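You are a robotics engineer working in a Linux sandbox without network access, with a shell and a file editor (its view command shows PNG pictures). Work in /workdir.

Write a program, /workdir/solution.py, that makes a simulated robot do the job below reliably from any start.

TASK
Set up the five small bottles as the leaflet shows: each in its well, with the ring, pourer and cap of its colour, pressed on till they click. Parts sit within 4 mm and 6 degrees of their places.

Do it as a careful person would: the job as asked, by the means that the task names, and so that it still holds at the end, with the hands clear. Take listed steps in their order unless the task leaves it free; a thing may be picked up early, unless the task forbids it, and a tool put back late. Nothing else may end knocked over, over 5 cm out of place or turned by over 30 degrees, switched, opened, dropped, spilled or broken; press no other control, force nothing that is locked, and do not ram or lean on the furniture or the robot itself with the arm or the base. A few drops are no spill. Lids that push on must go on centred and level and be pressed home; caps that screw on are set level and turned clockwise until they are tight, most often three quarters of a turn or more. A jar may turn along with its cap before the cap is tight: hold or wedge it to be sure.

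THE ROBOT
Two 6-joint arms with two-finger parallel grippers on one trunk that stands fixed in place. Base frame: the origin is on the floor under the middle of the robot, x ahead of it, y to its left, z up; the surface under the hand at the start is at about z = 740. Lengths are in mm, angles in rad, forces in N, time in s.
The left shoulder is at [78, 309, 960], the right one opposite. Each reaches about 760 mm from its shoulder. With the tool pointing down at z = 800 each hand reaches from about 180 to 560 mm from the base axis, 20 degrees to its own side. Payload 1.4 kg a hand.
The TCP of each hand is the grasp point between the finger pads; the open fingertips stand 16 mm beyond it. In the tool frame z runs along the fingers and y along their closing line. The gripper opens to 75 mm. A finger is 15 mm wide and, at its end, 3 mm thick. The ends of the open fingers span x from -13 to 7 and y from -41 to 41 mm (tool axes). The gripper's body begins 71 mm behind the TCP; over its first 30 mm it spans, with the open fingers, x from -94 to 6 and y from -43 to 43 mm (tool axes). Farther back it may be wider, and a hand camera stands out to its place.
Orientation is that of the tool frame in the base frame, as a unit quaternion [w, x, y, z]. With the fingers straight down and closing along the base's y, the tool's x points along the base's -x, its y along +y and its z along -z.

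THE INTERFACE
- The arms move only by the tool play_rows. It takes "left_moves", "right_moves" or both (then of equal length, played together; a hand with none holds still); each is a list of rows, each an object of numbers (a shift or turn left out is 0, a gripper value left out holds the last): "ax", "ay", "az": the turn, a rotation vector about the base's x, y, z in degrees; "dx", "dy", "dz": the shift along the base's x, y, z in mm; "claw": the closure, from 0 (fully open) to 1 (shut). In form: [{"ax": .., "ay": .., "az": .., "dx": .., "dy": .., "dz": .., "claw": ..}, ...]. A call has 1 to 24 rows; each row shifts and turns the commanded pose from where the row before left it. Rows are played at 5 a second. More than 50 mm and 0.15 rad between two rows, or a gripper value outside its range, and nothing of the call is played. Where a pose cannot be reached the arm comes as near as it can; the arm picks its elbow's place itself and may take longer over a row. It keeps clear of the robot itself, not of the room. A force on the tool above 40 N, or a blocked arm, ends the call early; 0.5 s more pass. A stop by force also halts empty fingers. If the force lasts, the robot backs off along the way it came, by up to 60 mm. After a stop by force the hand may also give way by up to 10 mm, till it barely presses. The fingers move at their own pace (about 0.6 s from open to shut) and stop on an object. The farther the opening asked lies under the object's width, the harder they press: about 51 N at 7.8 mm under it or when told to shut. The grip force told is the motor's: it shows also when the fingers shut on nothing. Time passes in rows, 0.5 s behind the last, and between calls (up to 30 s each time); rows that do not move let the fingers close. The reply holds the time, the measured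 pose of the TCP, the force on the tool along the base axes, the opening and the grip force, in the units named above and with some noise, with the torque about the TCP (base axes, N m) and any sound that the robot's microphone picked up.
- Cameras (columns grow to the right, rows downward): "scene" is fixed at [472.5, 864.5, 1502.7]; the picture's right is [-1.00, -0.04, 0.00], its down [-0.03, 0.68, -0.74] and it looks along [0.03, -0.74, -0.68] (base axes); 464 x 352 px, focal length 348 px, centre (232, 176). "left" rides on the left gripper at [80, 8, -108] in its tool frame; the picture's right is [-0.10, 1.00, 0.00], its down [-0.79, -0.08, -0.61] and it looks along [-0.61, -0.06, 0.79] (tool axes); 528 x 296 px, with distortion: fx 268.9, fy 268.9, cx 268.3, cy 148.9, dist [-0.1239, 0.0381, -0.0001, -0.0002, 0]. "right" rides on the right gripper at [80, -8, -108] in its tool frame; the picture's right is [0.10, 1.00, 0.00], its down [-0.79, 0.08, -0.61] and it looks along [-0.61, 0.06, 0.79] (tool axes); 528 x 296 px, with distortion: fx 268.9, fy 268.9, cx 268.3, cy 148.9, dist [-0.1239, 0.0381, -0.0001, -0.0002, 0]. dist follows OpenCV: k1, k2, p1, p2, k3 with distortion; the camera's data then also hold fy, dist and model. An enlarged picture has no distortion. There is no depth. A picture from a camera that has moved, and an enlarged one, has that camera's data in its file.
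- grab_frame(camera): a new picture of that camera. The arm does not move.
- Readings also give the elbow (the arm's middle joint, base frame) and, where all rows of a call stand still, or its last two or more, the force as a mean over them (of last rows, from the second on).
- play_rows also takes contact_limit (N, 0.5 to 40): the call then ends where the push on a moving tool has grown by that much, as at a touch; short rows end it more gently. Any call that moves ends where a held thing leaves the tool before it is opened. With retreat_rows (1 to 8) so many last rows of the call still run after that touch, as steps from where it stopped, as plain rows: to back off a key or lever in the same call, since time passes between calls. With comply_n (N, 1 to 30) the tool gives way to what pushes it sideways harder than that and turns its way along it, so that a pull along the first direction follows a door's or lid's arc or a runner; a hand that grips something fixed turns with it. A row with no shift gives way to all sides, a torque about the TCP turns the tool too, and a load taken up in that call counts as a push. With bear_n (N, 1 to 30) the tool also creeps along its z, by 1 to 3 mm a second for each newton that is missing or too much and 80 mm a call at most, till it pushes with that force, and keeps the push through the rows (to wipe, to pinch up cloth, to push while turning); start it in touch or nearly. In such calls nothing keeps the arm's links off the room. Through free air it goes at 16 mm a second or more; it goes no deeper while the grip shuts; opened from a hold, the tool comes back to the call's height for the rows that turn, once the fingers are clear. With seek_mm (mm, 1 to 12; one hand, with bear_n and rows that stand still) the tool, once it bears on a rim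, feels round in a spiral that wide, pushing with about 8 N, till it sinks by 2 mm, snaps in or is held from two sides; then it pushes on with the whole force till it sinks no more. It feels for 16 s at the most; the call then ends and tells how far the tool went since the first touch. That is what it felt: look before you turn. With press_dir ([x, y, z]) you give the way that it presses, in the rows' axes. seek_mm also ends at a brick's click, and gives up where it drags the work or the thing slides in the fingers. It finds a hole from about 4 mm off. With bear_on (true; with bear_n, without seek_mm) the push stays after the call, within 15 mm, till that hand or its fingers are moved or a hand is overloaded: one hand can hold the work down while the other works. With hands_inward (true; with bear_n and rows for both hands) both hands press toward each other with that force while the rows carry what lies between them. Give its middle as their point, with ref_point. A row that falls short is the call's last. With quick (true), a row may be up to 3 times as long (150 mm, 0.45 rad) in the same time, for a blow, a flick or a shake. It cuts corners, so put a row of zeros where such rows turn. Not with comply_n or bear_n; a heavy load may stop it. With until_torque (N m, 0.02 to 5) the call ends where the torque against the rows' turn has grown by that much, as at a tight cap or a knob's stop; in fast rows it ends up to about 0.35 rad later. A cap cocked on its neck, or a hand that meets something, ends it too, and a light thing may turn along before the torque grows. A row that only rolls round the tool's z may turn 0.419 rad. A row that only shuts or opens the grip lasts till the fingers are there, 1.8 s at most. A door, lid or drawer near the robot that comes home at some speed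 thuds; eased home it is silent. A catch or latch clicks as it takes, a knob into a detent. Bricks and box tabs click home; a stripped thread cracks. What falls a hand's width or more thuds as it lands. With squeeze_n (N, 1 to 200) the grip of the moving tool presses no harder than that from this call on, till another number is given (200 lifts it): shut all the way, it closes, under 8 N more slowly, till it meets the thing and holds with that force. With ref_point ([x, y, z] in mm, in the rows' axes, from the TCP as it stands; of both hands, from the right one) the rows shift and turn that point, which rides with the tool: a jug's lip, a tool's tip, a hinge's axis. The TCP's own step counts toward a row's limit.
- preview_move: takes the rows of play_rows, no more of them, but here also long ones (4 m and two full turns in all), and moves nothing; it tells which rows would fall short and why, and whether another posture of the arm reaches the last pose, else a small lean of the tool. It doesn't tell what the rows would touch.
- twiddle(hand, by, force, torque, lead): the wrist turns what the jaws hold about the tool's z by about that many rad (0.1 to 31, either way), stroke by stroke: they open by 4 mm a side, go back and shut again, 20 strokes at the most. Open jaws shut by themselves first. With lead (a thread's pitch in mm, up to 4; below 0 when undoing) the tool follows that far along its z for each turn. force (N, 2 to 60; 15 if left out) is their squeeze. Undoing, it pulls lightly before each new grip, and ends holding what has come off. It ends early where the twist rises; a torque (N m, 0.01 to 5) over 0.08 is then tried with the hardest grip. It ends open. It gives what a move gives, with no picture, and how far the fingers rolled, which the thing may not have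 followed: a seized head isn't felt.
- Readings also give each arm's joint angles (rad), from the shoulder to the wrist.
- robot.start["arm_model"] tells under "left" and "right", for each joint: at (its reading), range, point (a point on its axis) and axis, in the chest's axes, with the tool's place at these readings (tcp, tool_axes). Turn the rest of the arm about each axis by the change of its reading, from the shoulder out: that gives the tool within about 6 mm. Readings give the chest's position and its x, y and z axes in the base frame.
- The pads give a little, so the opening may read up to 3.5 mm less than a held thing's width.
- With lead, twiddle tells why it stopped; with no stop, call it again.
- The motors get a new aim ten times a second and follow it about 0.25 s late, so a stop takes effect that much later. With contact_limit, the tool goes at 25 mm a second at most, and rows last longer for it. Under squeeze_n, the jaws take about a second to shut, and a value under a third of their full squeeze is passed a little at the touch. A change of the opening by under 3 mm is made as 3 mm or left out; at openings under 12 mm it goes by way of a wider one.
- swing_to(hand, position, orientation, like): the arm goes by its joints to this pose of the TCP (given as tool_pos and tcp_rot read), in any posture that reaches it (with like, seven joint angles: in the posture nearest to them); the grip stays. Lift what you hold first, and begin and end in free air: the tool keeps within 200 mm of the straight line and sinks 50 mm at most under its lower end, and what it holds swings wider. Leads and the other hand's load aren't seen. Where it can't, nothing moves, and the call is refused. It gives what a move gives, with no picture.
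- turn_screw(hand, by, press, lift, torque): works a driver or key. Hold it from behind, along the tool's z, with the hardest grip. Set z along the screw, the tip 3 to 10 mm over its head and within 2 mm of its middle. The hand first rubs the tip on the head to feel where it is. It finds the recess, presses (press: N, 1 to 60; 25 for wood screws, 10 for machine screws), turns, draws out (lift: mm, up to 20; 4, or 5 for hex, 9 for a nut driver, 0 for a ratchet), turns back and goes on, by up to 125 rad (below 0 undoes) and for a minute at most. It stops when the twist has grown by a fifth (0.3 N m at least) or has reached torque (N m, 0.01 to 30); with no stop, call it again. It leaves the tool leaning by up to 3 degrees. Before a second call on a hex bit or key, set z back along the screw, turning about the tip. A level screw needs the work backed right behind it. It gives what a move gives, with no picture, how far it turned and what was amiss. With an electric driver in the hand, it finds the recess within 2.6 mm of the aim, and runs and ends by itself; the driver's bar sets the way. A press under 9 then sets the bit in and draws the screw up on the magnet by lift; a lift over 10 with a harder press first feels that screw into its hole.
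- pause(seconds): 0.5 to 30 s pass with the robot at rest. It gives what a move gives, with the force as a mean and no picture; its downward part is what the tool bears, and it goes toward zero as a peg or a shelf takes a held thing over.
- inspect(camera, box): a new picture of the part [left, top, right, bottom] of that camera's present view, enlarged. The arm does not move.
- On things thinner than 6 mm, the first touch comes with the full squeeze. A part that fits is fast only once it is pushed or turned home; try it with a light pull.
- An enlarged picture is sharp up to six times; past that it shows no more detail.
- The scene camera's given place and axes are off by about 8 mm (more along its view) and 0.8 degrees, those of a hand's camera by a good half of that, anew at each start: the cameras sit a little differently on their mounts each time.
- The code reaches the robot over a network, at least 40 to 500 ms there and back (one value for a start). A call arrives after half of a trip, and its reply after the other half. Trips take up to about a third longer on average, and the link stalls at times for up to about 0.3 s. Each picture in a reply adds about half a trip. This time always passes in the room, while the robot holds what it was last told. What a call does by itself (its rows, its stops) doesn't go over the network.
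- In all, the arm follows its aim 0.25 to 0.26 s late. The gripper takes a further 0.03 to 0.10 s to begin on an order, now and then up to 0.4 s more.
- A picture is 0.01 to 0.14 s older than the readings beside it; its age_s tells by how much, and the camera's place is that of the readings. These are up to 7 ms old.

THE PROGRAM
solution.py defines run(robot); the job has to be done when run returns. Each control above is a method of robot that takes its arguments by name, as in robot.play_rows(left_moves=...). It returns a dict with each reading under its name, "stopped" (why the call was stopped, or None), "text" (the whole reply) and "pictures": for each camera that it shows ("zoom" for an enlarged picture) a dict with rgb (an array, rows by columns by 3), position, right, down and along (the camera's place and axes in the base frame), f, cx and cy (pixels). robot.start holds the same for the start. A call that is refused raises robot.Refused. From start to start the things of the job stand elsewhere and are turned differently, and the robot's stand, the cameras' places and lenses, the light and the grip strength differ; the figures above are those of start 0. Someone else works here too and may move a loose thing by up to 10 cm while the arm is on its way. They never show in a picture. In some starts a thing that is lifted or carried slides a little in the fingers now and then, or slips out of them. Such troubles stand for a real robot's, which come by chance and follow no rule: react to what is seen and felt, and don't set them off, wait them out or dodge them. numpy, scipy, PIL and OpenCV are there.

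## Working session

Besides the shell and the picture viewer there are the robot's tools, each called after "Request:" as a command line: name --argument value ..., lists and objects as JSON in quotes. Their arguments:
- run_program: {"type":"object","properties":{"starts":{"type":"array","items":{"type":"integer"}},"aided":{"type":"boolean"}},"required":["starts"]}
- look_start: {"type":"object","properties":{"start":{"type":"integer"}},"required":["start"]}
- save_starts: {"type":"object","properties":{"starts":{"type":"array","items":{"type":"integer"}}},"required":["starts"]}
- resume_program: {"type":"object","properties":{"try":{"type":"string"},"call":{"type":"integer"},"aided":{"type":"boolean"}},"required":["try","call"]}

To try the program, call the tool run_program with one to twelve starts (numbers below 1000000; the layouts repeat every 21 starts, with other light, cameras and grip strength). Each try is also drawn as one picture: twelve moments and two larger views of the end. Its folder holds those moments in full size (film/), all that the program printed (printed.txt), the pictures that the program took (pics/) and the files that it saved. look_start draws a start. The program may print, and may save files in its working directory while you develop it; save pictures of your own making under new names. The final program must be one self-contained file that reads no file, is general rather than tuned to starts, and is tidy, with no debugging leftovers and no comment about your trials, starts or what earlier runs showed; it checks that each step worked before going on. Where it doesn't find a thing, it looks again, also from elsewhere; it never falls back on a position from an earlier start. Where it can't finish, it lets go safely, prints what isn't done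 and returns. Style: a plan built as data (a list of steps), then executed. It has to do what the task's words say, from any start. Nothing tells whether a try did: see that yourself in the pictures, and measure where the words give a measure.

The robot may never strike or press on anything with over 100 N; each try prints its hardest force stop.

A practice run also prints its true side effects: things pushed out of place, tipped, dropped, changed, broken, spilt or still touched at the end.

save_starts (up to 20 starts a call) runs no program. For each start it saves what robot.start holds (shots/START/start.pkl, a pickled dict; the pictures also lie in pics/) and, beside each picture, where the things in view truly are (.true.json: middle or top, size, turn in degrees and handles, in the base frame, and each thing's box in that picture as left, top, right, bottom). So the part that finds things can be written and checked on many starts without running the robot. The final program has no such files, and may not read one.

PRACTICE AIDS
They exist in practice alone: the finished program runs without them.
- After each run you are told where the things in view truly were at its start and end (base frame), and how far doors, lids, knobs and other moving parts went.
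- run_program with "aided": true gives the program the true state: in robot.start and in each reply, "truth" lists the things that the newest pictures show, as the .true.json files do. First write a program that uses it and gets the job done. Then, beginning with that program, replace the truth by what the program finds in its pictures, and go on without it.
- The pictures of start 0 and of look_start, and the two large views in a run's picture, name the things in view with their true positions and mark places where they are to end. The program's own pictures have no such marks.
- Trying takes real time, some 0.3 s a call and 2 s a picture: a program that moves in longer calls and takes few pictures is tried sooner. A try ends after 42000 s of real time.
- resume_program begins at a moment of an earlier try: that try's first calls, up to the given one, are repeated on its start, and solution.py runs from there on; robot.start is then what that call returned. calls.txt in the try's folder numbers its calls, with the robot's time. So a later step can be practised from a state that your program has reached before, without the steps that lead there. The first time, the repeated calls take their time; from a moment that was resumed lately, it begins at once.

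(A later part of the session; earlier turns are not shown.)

```bash
cd /workdir && cat src/c_vision.py
```

```text
# ---------------------------------------------------------------- pictures and shapes

# The order of the wells on the leaflet and on the rack's strip, from left to right.
COLOURS = ('orange', 'red', 'purple', 'green', 'blue')
# How clearly a pixel has a colour (above 0 maybe, above 1 surely), from log(red / green) and log(blue / green).
TINTS = {
    'orange': lambda u, v, light: np.where(light > 175, np.minimum((u - 0.36) / 0.3, (-v - 0.1 - 0.28 * u) / 0.4),
                                           np.minimum((u - 0.54) / 0.15, (-v - 0.2 - 0.28 * u) / 0.3)),
    'red': lambda u, v, light: np.minimum((u - 0.34 + 0.9 * np.minimum(v + 0.05, 0)) / 0.45,
                                          np.minimum(v + 0.22 + 0.28 * u, 0.14 - v) / 0.1),
    'purple': lambda u, v, light: np.minimum((v - 0.16) / 0.25, (u - 0.06) / 0.15),
    'green': lambda u, v, light: np.minimum((-u - 0.14) / 0.3, (0.2 * u - v - 0.1) / 0.1),
    'blue': lambda u, v, light: np.minimum((v - 0.1) / 0.25, (0.03 - u) / 0.15),
    'warm': lambda u, v, light: np.minimum((u - 0.32) / 0.2, (0.14 - v) / 0.1),
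}
DARKEST = {'orange': 48, 'red': 36, 'purple': 12, 'green': 12, 'blue': 12, 'warm': 6}
WARM = ('orange', 'red')        # In the shade, these cannot be told from each other or from the rack.
TABLE_RGB = np.array([198.0, 184.0, 152.0])
SURE, LIKELY = 0.8, 0.66        # scores of recognise()
FLOORS = (TABLE, WELL_FLOOR, RACK_TOP, BLOCK_TOP)


@dataclass(frozen=True)
class Shape:
    """A turned part. Heights run along its axis, from the face on which it sits when fitted."""
    coloured: np.ndarray    # convex pieces of its coloured outline, three (height, radius) circles each
    middle: float           # the height of the middle of that outline
    solid: tuple            # (from, to, radius) cylinders that make up all of it
    rests: tuple            # (height of its origin, rise of its axis) for the ways in which it can rest


SHAPES = {
    'bottle': Shape(np.array([[(26, 25.1), (60, 25.1), (100, 25.1)]]), 63,
                    ((0, 112, 25.2), (112, 126, 20), (126, 154, 12)), ((0, 90), (25, 0))),
    'ring': Shape(np.array([[(0, 18.7), (15.4, 18.7), (16, 18.1)]]), 8,
                  ((0, 16, 18.7),), ((0, 90), (18.7, 0))),
    'pourer': Shape(np.array([[(-20, 6.1), (-16, 6.5), (2, 6.5)], [(0, 15.3), (2, 15.3), (4, 15.3)],
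                              [(2, 10.8), (8, 10.8), (16, 10.8)]]
                             + [[(z - 1.4, 6.5), (z, 8.2), (z + 1.4, 6.5)] for z in (-14.5, -10.55, -6.6, -2.65)]), 0,
                    ((-20, 0, 8.2), (0, 4, 15.3), (4, 16, 10.8), (16, 41, 4.8)),
                    ((15.8, -18), (13.9, 25), (20, 90))),
    'cap': Shape(np.array([[(0, 9.3), (3, 9.3), (4, 8.4)], [(0, 8.45), (29, 8.0), (31, 5.0)]]), 15,
                 ((0, 31, 9.0),), ((9.3, -2), (0, 90), (31, -90))),
}


def tint_of(rgb):
    red, green, blue = np.moveaxis(np.log(rgb + 5), -1, 0)
    return red - green, blue - green, rgb[..., 0]


def camera_frame(picture):
    u, _, v = np.linalg.svd(np.array([picture['right'], picture['down'], picture['along']], float).T)
    return pose(u @ v, picture['position'])


class Lens:
    def __init__(self, picture):
        self.f, self.centre = picture['f'], np.array([picture['cx'], picture['cy']]) - 0.5
        self.bend = (0.0, 0.0) if picture.get('dist') is None else picture['dist'][:2]
        self.size = np.array(picture['rgb'].shape[1::-1])

    def stretch(self, xy):
        square = (xy * xy).sum(-1, keepdims=True)
        return 1 + self.bend[0] * square + self.bend[1] * square ** 2

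    def rays(self, pixels):
        """Where the pixels' rays meet the plane at depth 1."""
        xy = seen = (np.asarray(pixels, float) - self.centre) / self.f
        for _ in range(8):
            xy = seen / self.stretch(xy)
        return xy

    def pixels(self, camera, points):
        local = (np.asarray(points, float) - camera[:3, 3]) @ camera[:3, :3]
        xy = np.where(local[..., 2:] > 1, np.clip(local[..., :2] / np.maximum(local[..., 2:], 1), -3, 3), 3)
        return xy * self.stretch(xy) * self.f + self.centre

    def shows(self, pixels, border=0):
        return np.all((pixels >= border) & (pixels <= self.size - 1 - border), axis=-1)


class Viewpoint:
    """The readings at which a picture was taken; its place follows the arm's latest calibration."""

    def __init__(self, arm, picture):
        self.arm, self.q, self.torque = arm, arm.q.copy(), arm.load_torque(arm.q)
        self.mount = inverse(chain(arm.side, arm.reading)[0]) @ camera_frame(picture)

    def camera(self, build=None):
        build = build or self.arm.build
        return build.tool(self.q, self.torque) @ build.mount_error @ self.mount


def filled(mask, share):
    """A mask without its holes, and without inlets whose radius is under this share of its size."""
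    radius = share * np.sqrt(np.count_nonzero(mask)) + 0.5
    grown = cv2.distanceTransform(1 - mask, cv2.DIST_L2, cv2.DIST_MASK_PRECISE) <= radius
    closed = mask | (cv2.distanceTransform(grown.astype(np.uint8), cv2.DIST_L2, cv2.DIST_MASK_PRECISE) > radius)
    return cv2.drawContours(closed, cv2.findContours(closed, cv2.RETR_EXTERNAL, cv2.CHAIN_APPROX_SIMPLE)[0], -1, 1, -1)


class Picture:
    """A new picture of a hand's camera, whole or enlarged."""

    def __init__(self, arm, box=None):
        if box is None:
            data = arm.robot.grab_frame(camera=arm.name)['pictures'][arm.name]
        else:
            data = arm.robot.inspect(camera=arm.name, box=[int(v) for v in box])['pictures']['zoom']
        self.arm, self.lens, self.viewpoint = arm, Lens(data), Viewpoint(arm, data)
        self.raw = np.asarray(data['rgb'])
        self.develop()

    def develop(self):
        """Takes over the arm's latest calibration."""
        self.camera = self.viewpoint.camera()
        self.forget()

    def forget(self):
        for name in ('image', 'tint'):
            self.__dict__.pop(name, None)

    @cached_property
    def image(self):
        return cv2.GaussianBlur(self.raw * self.arm.gains, (0, 0), 0.7)

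    @cached_property
    def tint(self):
        return tint_of(self.image)

    def pixels(self, points):
        return self.lens.pixels(self.camera, points)

    def directions(self, pixels):
        xy = self.lens.rays(pixels)
        return np.concatenate([xy, np.ones_like(xy[..., :1])], -1) @ self.camera[:3, :3].T

    def at_height(self, pixels, height):
        """Where the pixels' rays meet a level plane."""
        rays = self.directions(pixels)
        return self.camera[:3, 3] + rays * (height - self.camera[2, 3]) / np.minimum(rays[..., 2:], -1e-3)

    def sample(self, pixels, layer=None):
        pixels = pixels.astype(np.float32)
        return cv2.remap(self.image if layer is None else layer, pixels[..., 0], pixels[..., 1], cv2.INTER_LINEAR,
                         borderMode=cv2.BORDER_REPLICATE)

    def blobs(self, colour, least=12, faintest=0.0):
        """Masks of the patches of one colour, with their holes and the inlets of print and gloss filled."""
        strength = np.minimum(TINTS[colour](*self.tint), (self.image.max(2) - DARKEST[colour]) / 12)
        count, labels, stats, _ = cv2.connectedComponentsWithStats((strength > faintest).astype(np.uint8))
        areas, cores = stats[:, cv2.CC_STAT_AREA], np.bincount(labels[strength > 1], minlength=count)
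        masks, taken = [], np.zeros(labels.shape, np.uint8)
        for label in sorted(np.flatnonzero((areas >= least) & (cores >= np.maximum(3, 0.1 * areas))), key=lambda k: -areas[k]):
            mask = (labels == label).astype(np.uint8)
            if label == 0 or taken[mask > 0].mean() > 0.5:
                continue
            masks.append(filled(mask, 0.075))
            taken |= masks[-1]
        return masks

    def outline(self, mask, count=140):
        """Rays through a mask's edge, to a fraction of a pixel, and the colour just outside each."""
        points, normals = [], []
        for contour in cv2.findContours(mask, cv2.RETR_EXTERNAL, cv2.CHAIN_APPROX_NONE)[0]:
            line = ndimage.gaussian_filter1d(contour[:, 0].astype(float), 1.5, axis=0, mode='wrap')
            along = np.roll(line, -2, 0) - np.roll(line, 2, 0)
            points.append(line)
            normals.append(along[:, ::-1] * (-1, 1) / (np.linalg.norm(along, axis=1, keepdims=True) + 1e-9))
        points, normals = np.vstack(points + [np.zeros((0, 2))]), np.vstack(normals + [np.zeros((0, 2))])
        keep = np.flatnonzero(self.lens.shows(points, 4))
        if len(keep) < 8:
            return np.zeros((0, 2)), np.zeros((0, 3))
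        keep = keep[np.unique(np.linspace(0, len(keep) - 1, count).astype(int))]
        points, normals, steps = points[keep], normals[keep], np.arange(-4, 4.01, 0.5)
        for _ in range(3):
            colours = self.sample(points[:, None] + normals[:, None] * steps[:, None])
            change = ((colours[:, 2:] - colours[:, :-2]) ** 2).sum(2) * np.exp(-(steps[1:-1] / 3) ** 2)
            change = np.maximum(change - 0.5 * change.max(1, keepdims=True), 0) + 1e-9
            points = points + normals * (change @ steps[1:-1] / change.sum(1))[:, None]
        return self.lens.rays(points), colours[:, -1]


def grid(frame, xs, ys):
    x, y = np.meshgrid(xs, ys)
    return apply(frame, np.stack([x, y, 0 * x], 2))


def balance(pictures):
    """Sets a camera's gains so that the table top before the robot has its own colour."""
    points, samples = grid(pose(np.eye(3), (0, 0, TABLE)), np.arange(250, 650, 6.0), np.arange(-350, 450, 6.0)), []
    for picture in pictures:
        pixels = picture.pixels(points)
        rgb = picture.sample(pixels, picture.raw)[picture.lens.shows(pixels)].astype(float)
        samples.append(rgb[(rgb.min(1) > 0.62 * rgb.max(1)) & (rgb.max(1) > 100)])
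    unclipped = np.vstack([rgb[rgb.max(1) < 248] for rgb in samples])
    if min(len(samples[0]), len(unclipped)) > 100:
        colour = np.median(unclipped / unclipped[:, 1:2], axis=0) * np.median(samples[0][:, 1])
        pictures[0].arm.gains = (TABLE_RGB / colour).astype(np.float32)


FAN = np.linspace(0, 2 * np.pi, 72, endpoint=False)


def tangents(pieces, origins, axes):
    """Lines that touch the outline of each convex piece, for several poses in the camera's frame."""
    centres = origins[:, None, None] + pieces[..., :1] * axes[:, None, None]
    discs = (np.eye(3) - axes[:, :, None] * axes[:, None])[:, None, None] * pieces[..., 1, None, None] ** 2
    conics = discs - centres[..., None] * centres[..., None, :]
    conics = conics / conics[..., 2:, 2:]
    middle = conics[..., :2, 2]
    spread = middle[..., None] * middle[..., None, :] - conics[..., :2, :2]

    def support(angles):
        c, s = np.cos(angles)[:, :, None], np.sin(angles)[:, :, None]
        square = spread[..., 0, :1] * c * c + 2 * spread[..., 0, 1:] * c * s + spread[..., 1, 1:] * s * s
        return middle[..., :1] * c + middle[..., 1:] * s + np.sqrt(np.maximum(square, 0))

    angles = np.broadcast_to(FAN, centres.shape[:2] + FAN.shape)
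    reach = support(angles)
    lead = reach[:, :, :-1] - reach[:, :, 1:]
    after = np.roll(lead, -1, 3)
    crossing = FAN + FAN[1] * np.clip(lead / (lead - after + 1e-15), 0, 1)
    flanks = np.concatenate([np.take_along_axis(crossing, flip.argmax(3)[..., None], 3)[..., 0]
                             for flip in ((lead < 0) & (after >= 0), (lead >= 0) & (after < 0))], 2)
    angles = np.concatenate([angles, flanks], 2)
    return np.stack([np.cos(angles), np.sin(angles), -np.concatenate([reach.max(2), support(flanks).max(2)], 2)], 3)


def outside(kind, camera, origins, axes, rays, nearby=False):
    """How far outside a part's coloured outline each ray passes (at depth 1), for each pose.

    With nearby, all poses are taken to be next to the first, which is much faster."""
    origins, axes = (np.atleast_2d(origins) - camera[:3, 3]) @ camera[:3, :3], np.atleast_2d(axes) @ camera[:3, :3]
    rays, pieces = np.c_[rays, np.ones(len(rays))], SHAPES[kind].coloured

    def distance(some):
        lines = tangents(some, origins, axes)
        if not nearby:
            return (lines @ rays.T).max(2).min(1)
        first = lines[0] @ rays.T
        piece = first.max(1).argmin(0)
        return (lines[:, piece, first.argmax(1)[piece, np.arange(len(rays))]] * rays).sum(2)

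    result = distance(pieces)
    if kind == 'bottle':        # A label is a band: the end that faces the camera is open.
        eye = -origins[0] @ axes[0]
        for end, faces in ((pieces[:, :1], eye < pieces[0, 0, 0]), (pieces[:, 2:], eye > pieces[0, 2, 0])):
            if faces:
                result = np.maximum(result, -distance(np.repeat(end, 3, axis=1)))
    return result


@dataclass
class Fit:
    kind: str
    origin: np.ndarray
    axis: np.ndarray
    misfit: float = 1.0         # 0 if all outline points lie on the model, 1 if none do
    covered: float = 0.0        # mm of outline that agree with the model
    spread: np.ndarray = None   # covariance of the middle
    rest: tuple = None          # the height of its origin and the rise of its axis, where it is known to rest

    @property
    def middle(self):
        return self.origin + SHAPES[self.kind].middle * self.axis

    @property
    def convincing(self):
        return self.misfit < 0.5 and self.covered > {'bottle': 42, 'cap': 20}.get(self.kind, 32)

    @property
    def merit(self):
        return self.covered * (1 - self.misfit)

    def moved(self, frame):
        return replace(self, origin=apply(frame, self.origin), axis=frame[:3, :3] @ self.axis)

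    def rested(self, middle):
        """This part exactly as it must rest, with its middle over the given place."""
        height, rise = self.rest
        axis = level(heading(self.axis)) * np.cos(rise) + UP * np.sin(rise)
        return replace(self, origin=np.r_[(middle - SHAPES[self.kind].middle * axis)[:2], height], axis=axis)


def fit_outline(picture, rays, guess, shift, swing, rise, coarse=3.0, across=None, pivot=None):
    """Fits a part's pose to outline rays. The guess is trusted to within shift (mm along the base axes, at the
    pivot's height), swing (rad, about the vertical or towards 'across') and rise (rad, at right angles to that)."""
    height, camera = SHAPES[guess.kind].middle if pivot is None else pivot, picture.camera
    anchor = guess.origin + height * guess.axis
    depth = (guess.middle - camera[:3, 3]) @ camera[:3, 2]
    if across is None:
        across = np.cross(UP, guess.axis) if abs(guess.axis[2]) < 0.9 else camera[:3, 0]
    second = unit(np.cross(guess.axis, across))
    tilts = np.array([np.cross(second, guess.axis), second])
    prior = np.diag(1 / np.r_[np.broadcast_to(shift, 3), swing, rise] ** 2)
    probes = np.vstack([np.zeros(5), np.diag([0.01, 0.01, 0.01, 5e-4, 5e-4])])
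    fine = max(0.1, 0.45 * depth / picture.lens.f)
    state = np.zeros(5)
    for scale in np.geomspace(max(coarse, fine), fine, 4):
        for _ in range(4):
            states = state + probes
            axes = guess.axis + states[:, 3:] @ tilts
            axes /= np.linalg.norm(axes, axis=1, keepdims=True)
            gaps = outside(guess.kind, camera, anchor + states[:, :3] - height * axes, axes, rays, True) * depth
            slopes = (gaps[1:] - gaps[0]).T / probes[1:].sum(1)
            weights = min(1, 30 / len(rays)) / (1 + (gaps[0] / (2 * scale)) ** 2) ** 2 / scale ** 2
            information = slopes.T @ (slopes * weights[:, None]) + prior
            step = np.linalg.solve(information, slopes.T @ (weights * gaps[0]) + prior @ state)
            state -= step
            if np.abs(slopes @ step).max() < 0.15 * scale:
                break
    axis = unit(guess.axis + state[3:] @ tilts)
    origin = anchor + state[:3] - height * axis
    gaps = outside(guess.kind, camera, origin, axis, rays)[0] * depth
    agree = np.abs(gaps) < 3 * fine + 0.2
    spacing = np.median(np.linalg.norm(np.diff(rays, axis=0), axis=1)) * depth
    return Fit(guess.kind, origin, axis, float(np.mean(gaps ** 2 / (gaps ** 2 + (2 * fine + 0.2) ** 2))),
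               agree.sum() * spacing, np.linalg.inv(information)[:3, :3])


def overlap(picture, fit, mask):
    """The share that a mask and a part's outline have in common, as far as the picture goes."""
    left, top, width, height = cv2.boundingRect(mask)
    pixels = np.stack(np.meshgrid(np.linspace(left - 0.6 * width, left + 1.6 * width, 48),
                                  np.linspace(top - 0.6 * height, top + 1.6 * height, 48)), 2).reshape(-1, 2)
    pixels = pixels[picture.lens.shows(pixels)].round().astype(int)
    model = outside(fit.kind, picture.camera, fit.origin, fit.axis, picture.lens.rays(pixels))[0] < 0
    seen = mask[pixels[:, 1], pixels[:, 0]] > 0
    return (model & seen).sum() / max((model | seen).sum(), 1)


def neck_first(picture, fit):
    """Turns a lying bottle the right way round, by the edges of its glass; the label is the same both ways."""
    glass = np.array([(height, sign * radius) for sign in (1, -1)
                      for height, radius in ((3, 25), (8, 25), (133, 12), (139, 12), (145, 12), (151, 12))])
    side = unit(np.cross(fit.axis, fit.middle - picture.camera[:3, 3]))

    def contrast(way):
        points = (way.origin + glass[:, :1] * way.axis)[:, None] + (glass[:, 1:] + np.linspace(-3, 3, 13))[..., None] * side
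        pixels = picture.pixels(points)
        grey = picture.sample(pixels).mean(2)
        seen = picture.lens.shows(pixels).all(1) & (grey.max(1) > 80)
        return np.where(seen, np.minimum(np.abs(np.diff(grey, 2)).sum(1), 30), 15).mean()

    return max(fit, replace(fit, origin=2 * fit.middle - fit.origin, axis=-fit.axis), key=contrast)


def recognise(picture, patch, floors, doubt, kinds=tuple(SHAPES)):
    """The resting part that explains a patch best, as (score, fit).

    floors(place) tells at which heights parts can rest; doubt is how far off the picture's own height may be."""
    centre, eye = np.argwhere(patch).mean(0)[::-1], picture.camera[:3, 3]
    found, outlines = [], {}
    for kind in kinds:
        shape = SHAPES[kind]
        for (lift, rise), floor in itertools.product(shape.rests, FLOORS):
            in_hole = (kind, rise) == ('pourer', 90)
            if in_hole and floor != WELL_FLOOR:
                continue
            inlets = 0.16 if kind == 'bottle' else 0.25 if in_hole else 0       # left by the print, or by the spout
            if inlets not in outlines:
                mask = filled(patch, inlets) if inlets else patch
                outlines[inlets] = mask, picture.outline(mask)[0]
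            (mask, rays), rise = outlines[inlets], rise * DEG
            middle = picture.at_height(centre, floor + lift + shape.middle * np.sin(rise))
            depth = (middle - eye) @ picture.camera[:3, 2]
            area = mask.sum() * (depth / picture.lens.f) ** 2 * depth / norm(middle - eye)
            least, most = {'bottle': (900, 5200), 'ring': (380, 1700), 'pourer': (380, 1400), 'cap': (170, 850)}[kind]
            if len(rays) < 12 or not least < area < most or depth > 1000 or floor not in floors(middle):
                continue
            turns = [0.0] if abs(rise) > 1 else np.arange(16) * np.pi / 8
            axes = np.array([level(turn) * np.cos(rise) + UP * np.sin(rise) for turn in turns])
            costs = np.array([np.minimum(np.abs(outside(kind, picture.camera, middle - shape.middle * axis, axis, rays))
                                         * depth, 6).mean() for axis in axes])
            best = int(costs.argmin())
            if costs[best] > (5.2 if kind == 'bottle' else 3.2):
                continue
            dips = np.where(np.abs((np.arange(len(axes)) - best + 8) % 16 - 8) > 2, costs, np.inf)
            others = {'cap': [(best + 8) % 16], 'pourer': [int(dips.argmin())]}.get(kind, []) if len(axes) > 1 else []
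            for axis in axes[[best] + others]:
                guess = Fit(kind, middle - shape.middle * axis, axis)
                fit = fit_outline(picture, rays, guess, (40, 40, doubt), 0.5 if len(axes) > 1 else doubt / 250,
                                  doubt / 250, 8.0 if kind == 'bottle' else 3.0)
                strain = ((fit.middle[2] - middle[2]) / (doubt + 0.015 * (eye[2] - middle[2]))) ** 2 \
                    + ((np.arcsin(fit.axis[2]) - rise) / (0.05 + doubt / 200)) ** 2
                fit.rest = floor + lift, rise
                fit = neck_first(picture, fit) if (kind, rise) == ('bottle', 0) else fit
                found.append((overlap(picture, fit, mask) - 0.5 * fit.misfit - 0.01 * strain, fit))
    return max(found, key=lambda item: item[0], default=(0.0, None))


def zoom_box(lens, pixels, border=1.25, most=6):
    """The part of a camera's view, enlarged at most so many times, that holds these pixels."""
    low, high = pixels.min(0), pixels.max(0)
    share = np.clip(((high - low) * border + 10) / lens.size, 1 / most, 0.98).max()
    half = lens.size * share / 2
    centre = np.clip((low + high) / 2, half, lens.size - half)
    return np.r_[centre - half, centre + half].round()


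def rim_points(fit):
    """Points round a part's coloured outline."""
    first = unit(np.cross(fit.axis, (0.31, 0.53, 0.79)))
    circle = np.outer(np.cos(FAN[::6]), first) + np.outer(np.sin(FAN[::6]), np.cross(fit.axis, first))
    circles = SHAPES[fit.kind].coloured.reshape(-1, 2)
    return (fit.origin + circles[:, :1, None] * fit.axis + circles[:, 1:, None] * circle).reshape(-1, 3)


def close_up(arm, fits, border=1.5):
    pixels = arm.lens.pixels(arm.tool @ arm.camera_in_tool, np.vstack([rim_points(fit) for fit in fits]))
    return Picture(arm, zoom_box(arm.lens, np.clip(pixels, 0, arm.lens.size), border))


def refind(picture, colour, guess, shift, swing, rise, reach=6.0, beside=(), **options):
    """Fits a part that is within reach (mm) of where it is expected; it may be partly hidden.

    Outline that belongs to the parts beside it, or borders on the fingers or on another part, is left out."""
    depth, fits = (guess.middle - picture.camera[:3, 3]) @ picture.camera[:3, 2], []
    label = guess.kind == 'bottle'      # Its back shows faintly through the glass, and no finger covers it.
    for tint, faintest in [(colour, 0)] + ([(colour, 0.95)] if label else [('warm', 0)] * (colour in WARM)):
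        masks = picture.blobs(tint, 25, faintest)
        if not masks or depth < 40:
            continue
        rays, behind = picture.outline(np.max(masks, axis=0), 700)
        own = np.all([TINTS[other](*tint_of(behind)) < 1 for other in COLOURS if other != colour], axis=0)
        own &= (behind.max(1) > 62) | label
        for other in beside if len(rays) else ():
            if (other.middle - picture.camera[:3, 3]) @ picture.camera[:3, 2] > 70:
                own &= outside(other.kind, picture.camera, other.origin, other.axis, rays)[0] * depth > 1.0
        rays, last, fit = rays[own], guess, None
        for _ in range(3 if len(rays) >= 15 else 0):
            near = rays[np.abs(outside(last.kind, picture.camera, last.origin, last.axis, rays)[0]) * depth < reach]
            if len(near) < 15:
                break
            fit = fit_outline(picture, near[::1 + len(near) // 250], last, shift, swing, rise, reach / 2, **options)
            if norm(fit.middle - last.middle) < 0.4 * reach:
                break
            last = fit
        fits += [fit] * bool(fit)
    return max(fits, key=lambda fit: fit.merit, default=None)


# ---------------------------------------------------------------- self-calibration

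FINGERTIPS = np.array([(6.2, -38.9, 16), (6.2, 38.9, 16)])


def fingertip_picture(arm):
    return Picture(arm, zoom_box(arm.lens, arm.lens.pixels(arm.mount, FINGERTIPS), 1.4))


def locate_camera(arm, pictures):
    """Finds where a camera sits from the open fingertips, which are all that stays dark in its pictures."""
    lens, mount = pictures[0].lens, arm.mount
    light = np.max([picture.raw.max(2) for picture in pictures], axis=0)
    dark = light < np.percentile(light, (4, 50)).mean()
    labels = ndimage.label(cv2.morphologyEx(dark.astype(np.uint8), cv2.MORPH_OPEN, np.ones((3, 3))))[0]
    columns, crosses, wanted = np.flatnonzero(labels[-1]), [], []
    for tip in FINGERTIPS if len(columns) else ():
        column = lens.pixels(mount, tip)[0]
        pixels = np.argwhere(labels == labels[-1, columns[np.abs(columns - column).argmin()]])[:, ::-1]
        pixels = pixels[np.abs(pixels[:, 0] - column) < 0.1 * lens.f]
        if len(pixels) < 200:
            return
        rays = np.c_[lens.rays(pixels), np.ones(len(pixels))] @ mount[:3, :3].T
        _, y, z = (mount[:3, 3] + rays * (tip[0] - mount[0, 3]) / rays[:, :1]).T
        end = np.sort(z)[-6]
        crosses.append(np.cross(np.eye(3), unit((tip[0], y[np.abs(z - end + 1.9) < 1.1].mean(), end) - mount[:3, 3])))
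        wanted.append(crosses[-1] @ (tip - mount[:3, 3]))
    if crosses:
        shift = np.linalg.lstsq(np.vstack(crosses), np.concatenate(wanted), rcond=None)[0]
        if norm(shift) < 25:
            arm.usual[Build.MOUNT][:3] = shift
            arm.build = Build(arm.side, arm.usual)


@dataclass
class Sighting:
    colour: str
    viewpoint: Viewpoint
    local: Fit              # in the camera's frame
    score: float

    @property
    def key(self):
        return self.local.kind, self.colour

    @property
    def fit(self):
        return self.local.moved(self.viewpoint.camera())


def calibrate(arms, sightings, rounds=3):
    """Fits both arms' Build so that the sightings of each part agree; gives where the parts are."""
    size = len(Build.USUAL)
    marks = list(dict.fromkeys(s.key for s in sightings))
    views = list(dict.fromkeys(s.viewpoint for s in sightings))
    numbers = np.array([(arm.build.numbers - arm.usual) / Build.SPREAD for arm in arms])
    columns = 2 * size + 3 * len(marks)
    prior = np.zeros((2 * size + 6, columns))
    prior[:2 * size, :2 * size] = np.eye(2 * size)
    prior[2 * size:, Build.BASE], prior[2 * size:, size:][:, Build.BASE] = np.eye(6), -np.eye(6)
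    for _ in range(rounds):
        cameras = {}
        for index, arm in enumerate(arms):
            builds = [Build(arm.side, arm.usual + (numbers[index] + probe) * Build.SPREAD)
                      for probe in np.vstack([np.zeros(size), 1e-3 * np.eye(size)])]
            cameras.update({view: np.array([view.camera(build) for build in builds]) for view in views if view.arm is arm})
        slopes, gaps = np.zeros((len(sightings), 4, columns)), np.zeros((len(sightings), 4))
        for row, sighting in enumerate(sightings):
            frames, first = cameras[sighting.viewpoint], arms.index(sighting.viewpoint.arm) * size
            points = frames[:, :3, :3] @ sighting.local.middle + frames[:, :3, 3]
            ray, mark = unit(points[0] - frames[0, :3, 3]), 2 * size + 3 * marks.index(sighting.key)
            side = unit(np.cross(ray, frames[0, :3, 1]))
            trust = np.array([side / 0.9, np.cross(ray, side) / 0.7, ray / (1 + 0.015 * norm(sighting.local.middle))])
            slopes[row, :3, first:first + size] = trust @ (points[1:] - points[0]).T / 1e-3
            slopes[row, :3, mark:mark + 3], slopes[row, 3, mark + 2] = -trust, 1.0
            gaps[row] = np.r_[trust @ points[0], -sighting.local.rested(points[0]).middle[2]]
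        start = np.r_[numbers.ravel(), np.zeros(3 * len(marks))]
        weights = np.ones(len(sightings))
        for scale in (30, 15, 8, 5, 3, 3, 3, 3):
            system = np.vstack([(slopes * weights[:, None, None]).reshape(-1, columns), prior])
            wanted = -np.r_[(gaps * weights[:, None]).ravel(), prior @ start]
            change = np.linalg.solve(system.T @ system + 1e-9 * np.eye(columns), system.T @ wanted)
            misses = np.linalg.norm(gaps + slopes @ change, axis=1)
            weights = 1 / np.sqrt(1 + (misses / scale) ** 4)
        numbers += change[:2 * size].reshape(2, size)
    for arm, own in zip(arms, numbers):
        arm.build = Build(arm.side, arm.usual + own * Build.SPREAD)
    return dict(zip(marks, change[2 * size:].reshape(-1, 3)))
```

```bash
cd /workdir && cat src/d_scene.py
```

```text
# ---------------------------------------------------------------- what is on the table

# Postures from which one arm sees all that it can reach, high above the bottles; from the inside out.
SURVEY = np.array([(49, 25, 59, 72, 112, 8), (37, 4, 97, 72, 77, 83), (23, 32, 66, 76, 96, -14),
                   (16, -3, 102, 72, 100, 31), (5, 9, 81, 80, 98, -16), (4, 4, 98, 72, 96, -35),
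                   (-3, 6, 94, 49, 92, 3), (-9, 8, 98, 71, 77, 40), (-28, -2, 123, 1, 84, 67),
                   (-30, 21, 75, 79, 92, -47), (-32, 16, 79, 77, 85, 0), (-52, 24, 68, 77, 100, -85)]) * DEG


def enlargements(whole, colours):
    """Yields (colour, picture, mask) for the coloured patches of a picture, the small ones enlarged."""
    tile, small = whole.lens.size / 3, []
    for colour in colours:
        for mask in whole.blobs(colour):
            left, top, width, height = cv2.boundingRect(mask)
            box = np.array([(left, top), (left + width, top + height)])
            spot = whole.at_height(box.mean(0), TABLE + 10)
            reach = norm(spot - whole.camera[:3, 3])
            if not whole.lens.shows(box, 2).all() or reach > 950 or mask.sum() * (reach / whole.lens.f) ** 2 < 120:
                continue
            if np.any(box[1] - box[0] > 0.7 * tile):
                yield colour, whole, mask
            else:
                small.append((colour, box))
    while small:
        def inside(corner):
            return [item for item in small if np.all((item[1] >= corner + 1) & (item[1] <= corner + tile - 1))]

        corners = [np.clip((a[0, 0] - 5, b[0, 1] - 5), 0, whole.lens.size - tile).round() for _, a in small for _, b in small]
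        group = max(map(inside, corners), key=len) or small[:1]
        small = [item for item in small if not any(item is member for member in group)]
        zoom = Picture(whole.arm, zoom_box(whole.lens, np.vstack([box for _, box in group]), 1.1, 4))
        for colour in {colour for colour, _ in group}:
            for mask in zoom.blobs(colour, 100):
                pixel = whole.pixels(zoom.camera[:3, 3] + 300 * zoom.directions(np.argwhere(mask).mean(0)[::-1]))
                if any(own == colour and np.all((box[0] <= pixel) & (pixel <= box[1])) for own, box in group):
                    yield colour, zoom, mask


def plan_view(pictures, points, pale=False):
    """The median colour that the pictures show at a grid of points; black where none shows them.

    With pale, neither strong colours nor glare count."""
    views = []
    for arm in {picture.arm for picture in pictures}:
        own = [picture for picture in pictures if picture.arm is arm]
        clear = cv2.erode((np.max([picture.raw.max(2) for picture in own], axis=0) > 110).astype(np.uint8), np.ones((7, 7)))
        for picture in own:
            pixels, rays = picture.pixels(points), points - picture.camera[:3, 3]
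            good = picture.lens.shows(pixels, 1) & (picture.sample(pixels, clear) > 0) \
                & (np.linalg.norm(rays, axis=2) < -2.6 * rays[..., 2])
            rgb = picture.sample(pixels)
            if pale:
                good &= (rgb.min(2) >= 0.64 * rgb.max(2)) & (picture.sample(pixels, picture.raw).max(2) < 250)
            views.append(np.where(good[..., None], rgb, np.float32(np.inf)))
    views = np.sort(views, axis=0)
    count = np.isfinite(views).sum(0)[None]
    middle = (np.take_along_axis(views, count // 2 % len(views), 0) + np.take_along_axis(views, (count - 1) // 2, 0))[0] / 2
    return np.where(count[0] > 0, middle, 0)


def within(x, y, left, right, near, far):
    return (left < x) & (x < right) & (near < y) & (y < far)


def match_pattern(pictures, centre, reach, feature, pattern, size, turns=(0, 2 * np.pi), pale=False):
    """The level frame, within reach of a centre, in which a pattern of weights that is size mm across
    matches a feature of the plan view best. Gives (score, frame)."""
    step, found = 5.0, []
    span = np.arange(-(size // 10), size // 10 + 1) * step
    xs = np.arange(-reach - size / 2, reach + size / 2, step)
    seen = feature(plan_view(pictures, grid(pose(np.eye(3), centre), xs, xs), pale)).astype(np.float32)
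    for turn in np.arange(*turns, 3 * DEG):
        weights = pattern(*np.moveaxis(grid(pose(rot_z(-turn), 0), span, span)[..., :2], 2, 0)).astype(np.float32)
        match = cv2.filter2D(seen, -1, weights / np.abs(weights).sum(), borderType=cv2.BORDER_CONSTANT)
        match *= np.hypot(xs, xs[:, None]) < reach
        row, column = np.unravel_index(match.argmax(), match.shape)
        found.append((match[row, column], turn, xs[column], xs[row]))
    _, turn, x, y = max(found)
    frame = pose(rot_z(turn), centre + (x, y, 0))
    xs, ys = np.arange(-size / 2, size / 2), np.arange(-120.0, 120.0)
    seen = feature(plan_view(pictures, grid(frame, xs, ys), pale))
    x, y = np.meshgrid(xs, ys)
    weights = np.mean([pattern(x + shift, y + shift) for shift in np.arange(-0.4, 0.5, 0.2)], axis=0)
    x, y, weights = x[weights != 0], y[weights != 0], weights[weights != 0]

    def loss(change):
        c, s = np.cos(change[2] / 150), np.sin(change[2] / 150)
        where = [s * x + c * y + change[1] - ys[0], c * x - s * y + change[0] - xs[0]]
        return -ndimage.map_coordinates(seen, where, order=1) @ weights / np.abs(weights).sum()

    best = optimize.minimize(loss, np.zeros(3), method='Nelder-Mead',
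                             options={'initial_simplex': np.vstack([np.zeros(3), 2 * np.eye(3)]), 'xatol': 0.05})
    return -best.fun, frame @ pose(rot_z(best.x[2] / 150), (*best.x[:2], 0))


def holes(x, y, pitch):
    """The distance from the nearest of five places in a row."""
    return np.hypot(x - pitch * np.clip(np.round(x / pitch), -2, 2), y)


def find_rack(pictures):
    """Its frame lies in the middle well's mouth; x runs to the right as seen from the white strip."""
    def feature(rgb):
        return np.clip(rgb[..., 1] / 80 - 1.7, -1.5, 1) * (rgb[..., 1] > 0)

    def pattern(x, y):
        strip, rim = within(x, y, -180.3, 180.3, -61.1, -34.5), holes(x, y, WELL_PITCH) - 26.8
        edges = np.where(strip, 3.0 * ~within(x, y, -175.3, 175.3, -56.1, -39.5), -3.0 * within(x, y, -185.3, 185.3, -66.1, -29.5))
        body = np.where(within(x, y, -186, 186, -29, 34), -0.5, 0.5 * within(x, y, -186, 186, 40, 100))
        return edges + body + 4 * np.sign(rim) * (np.abs(rim) < 2.5)
    return match_pattern(pictures, np.array([480, 100, RACK_TOP]), 420, feature, pattern, 440)


def find_block(pictures):
    def feature(rgb):
        return np.where(rgb[..., 0] > 100, np.clip((rgb[..., 0] - rgb[..., 2]) / (rgb[..., 0] + 30) / 0.08 - 3.4, -1, 1), -1)

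    def pattern(x, y):
        return np.where(within(x, y, -120, 120, -24, 24), 1.0 - 5 * (holes(x, y, 46) < 9), -1.0 * within(x, y, -132, 132, -36, 36))
    return match_pattern(pictures, np.array([450, 0, BLOCK_TOP]), 500, feature, pattern, 290)


def find_leaflet(pictures, rack):
    """It stands behind the rack and is greyer than the table. Its frame lies in the middle of its foot."""
    def feature(rgb):
        grey, pale = np.log((rgb[..., 2] + 5) / (rgb[..., 0] + 5)), rgb.min(2) > 90
        return np.interp(grey - np.median(grey[pale]), (-0.1, 0.08, 0.17, 0.24), (-1, 1, 1, 0)) * pale

    def pattern(x, y):
        return np.where(within(x, y, -210, 210, 0, 70), 1.0, -1.0 * within(x, y, -250, 250, -52, 40))
    facing = heading(rack[:3, 0]) + np.array([-45, 45]) * DEG
    return match_pattern(pictures, apply(rack, (0, 190, TABLE - RACK_TOP)), 150, feature, pattern, 540, facing, True)


def find_table(pictures, parts):
    """Places on the table top, bare or among the parts, each as x, y and its distance from the table's edge."""
    points = grid(pose(np.eye(3), (0, 0, TABLE)), np.arange(100, 900, 5.0), np.arange(-800, 900, 5.0))
    tint = np.log((plan_view(pictures, points) + 5) / (TABLE_RGB + 5))
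    bare = ((tint.mean(2) > -0.42) & (np.ptp(tint, axis=2) < 0.16)).astype(np.uint8)
    cv2.fillConvexPoly(bare, cv2.convexHull(np.int32([(fit.origin - points[0, 0])[:2] / 5 for fit in parts])), 1)
    labels = ndimage.label(ndimage.binary_opening(bare, iterations=2))[0]
    top = filled(np.pad(labels == np.bincount(labels[labels > 0], minlength=1).argmax(), 20).astype(np.uint8), 0.08)
    inside = 5 * cv2.distanceTransform(top, cv2.DIST_L2, 5)[20:-20, 20:-20]
    return np.dstack([points[..., :2], inside])[::3, ::3][inside[::3, ::3] > 0]


class Scene:
    """What is known of the table: the furniture's frames, and each part's pose under its (kind, colour)."""

    def __init__(self, arms):
        self.arms, self.things, self.fitted = arms, {}, set()
        self.rack = self.block = self.leaflet = self.table = None
        self.failures, self.lost = Counter(), {}
        self.missed = defaultdict(list)     # the directions from which a part was looked for in vain

    def well(self, colour):
        return apply(self.rack, ((COLOURS.index(colour) - 2) * WELL_PITCH, 0, WELL_FLOOR - RACK_TOP))

    def place(self, key):
        """A part as it stands when it is fitted."""
        kind, colour = key
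        below = self.things['bottle', colour].origin if ('bottle', colour) in self.fitted else self.well(colour)
        return Fit(kind, np.r_[below[:2], SEATS[kind].height], UP)

    def space(self, without=None):
        return Space(self, [fit for key, fit in {**self.lost, **self.things}.items() if key != without])

    def note(self, key, fit):
        self.things[key] = fit
        self.lost.pop(key, None)

    def lose(self, key, fit=None):
        """A part that is not seen where it should be still counts as an obstacle there, until it is found."""
        self.lost[key] = self.things.pop(key, fit)
        self.fitted.discard(key)

    def outlook(self, key):
        """The room that there will be when a part's turn has come."""
        kinds = list(SHAPES)
        turn = kinds.index(key[0])
        return Space(self, [self.place(other) for other in itertools.product(kinds[:turn + 1], COLOURS) if other != key]
                     + [fit for (kind, _), fit in self.things.items() if kinds.index(kind) > turn])

    def inland(self, place):
        """How far a place is from the table's edge."""
        gaps = np.linalg.norm(self.table[:, :2] - place[:2], axis=1)
        return self.table[gaps.argmin(), 2] - max(gaps.min() - 10, 0)

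    def floors(self, place):
        if self.rack is None:
            return [TABLE]
        x, y, _ = apply(inverse(self.rack), place)
        if within(x, y, -185, 185, -62, 32):
            return [WELL_FLOOR, RACK_TOP] if holes(x, y, WELL_PITCH) < 30 else [RACK_TOP]
        return [WELL_FLOOR, BLOCK_TOP] if within(*apply(inverse(self.block), place)[:2], -115, 115, -19, 19) else [TABLE]

    def sweep(self, arm):
        """Pictures from all survey postures: the whole views, and the coloured patches with their pictures."""
        wholes, tips, patches = [], [], []
        for index, q in enumerate(SURVEY):
            arm.follow([q])
            arm.rest()
            wholes.append(Picture(arm))
            balance(wholes)
            patches += enlargements(wholes[-1], COLOURS)
            if index % 2 == 0:
                tips.append(fingertip_picture(arm))
            for picture in wholes + [patch[1] for patch in patches]:
                picture.forget()
        arm.follow([PARK])
        locate_camera(arm, tips)
        return wholes, patches

    def survey(self):
        """Looks over the whole table with both hands, which also calibrates them."""
        wholes, sightings, doubtful = [], [], []
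        for arm in self.arms[1:]:
            arm.follow([PARK])
        for arm in self.arms:
            views, patches = self.sweep(arm)
            wholes += views
            for colour, picture, mask in patches:
                picture.develop()
                score, fit = recognise(picture, mask, self.floors, 12.0)
                if score > SURE:
                    sightings.append(Sighting(colour, picture.viewpoint, fit.moved(inverse(picture.camera)), score))
                else:
                    doubtful.append((colour, picture, mask))
                picture.forget()
        if len(sightings) < 20:
            raise Trouble('too few parts were seen')
        for key, place in calibrate(self.arms, sightings).items():
            best = max((sighting for sighting in sightings if sighting.key == key), key=lambda sighting: sighting.score)
            self.things[key] = best.fit.rested(place if norm(place - best.fit.middle) < 8 else best.fit.middle)
        for picture in wholes:
            picture.develop()
        self.table = find_table(wholes, self.things.values())
        self.block, (score, self.rack) = find_block(wholes)[1], find_rack(wholes)
        self.leaflet = find_leaflet(wholes, self.rack)[1]
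        if score < 0.25:
            raise Trouble('the rack was not seen')
        self.add_missing(doubtful)

    def claimed(self, key, fit):
        """Whether another known part of the same colour is where this one seems to be."""
        return any(colour == key[1] and kind != key[0] and norm(other.middle - fit.middle) < (40 if kind == 'bottle' else 15)
                   for (kind, colour), other in self.things.items())

    def add_missing(self, patches):
        """Takes the best of the patches that may show a part whose place is not known."""
        found = []
        for colour, picture, mask in patches:
            if any((kind, colour) not in self.things for kind in SHAPES):
                picture.develop()
                found.append((*recognise(picture, mask, self.floors, 2.5), colour))
                picture.forget()
        for score, fit, colour in sorted(found, key=lambda item: -item[0]):
            if score > LIKELY and (fit.kind, colour) not in self.things and not self.claimed((fit.kind, colour), fit):
                self.note((fit.kind, colour), fit.rested(fit.middle))

    def beside(self, key):
        return [fit for (kind, colour), fit in self.things.items() if colour == key[1] and kind != key[0]]

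    def measure(self, arm, key):
        """A close look at a loose part where it was last seen; None if it is not there."""
        (kind, colour), guess = key, self.things[key]
        picture = close_up(arm, [guess], 1.9 if kind != 'bottle' else 1.3 if guess.axis[2] > 0.9 else 2.4)
        found = [recognise(picture, mask, self.floors, 1.5, (kind,)) for mask in picture.blobs(colour, 150)]
        score, fit = max((item for item in found if item[0] > LIKELY and not self.claimed(key, item[1])),
                         key=lambda item: item[0], default=(0.0, None))
        if score < SURE:
            swing = 0.01 if abs(guess.axis[2]) > 0.9 else 0.15
            partly = refind(picture, colour, fit or guess, (4, 4, 1.5), swing, 0.01, 6, self.beside(key))
            if partly and partly.convincing:
                fit = replace(partly, rest=(fit or guess).rest)
        if fit is None:
            self.missed[key].append(picture.camera[:3, 3] - guess.middle)
        return fit and fit.rested(fit.middle)

    def watch_bottles(self, arm):
        """Notes the loose bottles in view that are not where they were."""
        loose = [colour for colour in COLOURS if ('bottle', colour) not in self.fitted]
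        picture = Picture(arm) if loose else None
        for colour in loose:
            for mask in picture.blobs(colour, 300):
                score, fit = recognise(picture, mask, self.floors, 2.5, ('bottle',))
                known = self.things.get(('bottle', colour))
                if score > SURE and (known is None or norm(known.middle - fit.middle) > 12):
                    self.note(('bottle', colour), fit.rested(fit.middle))
```

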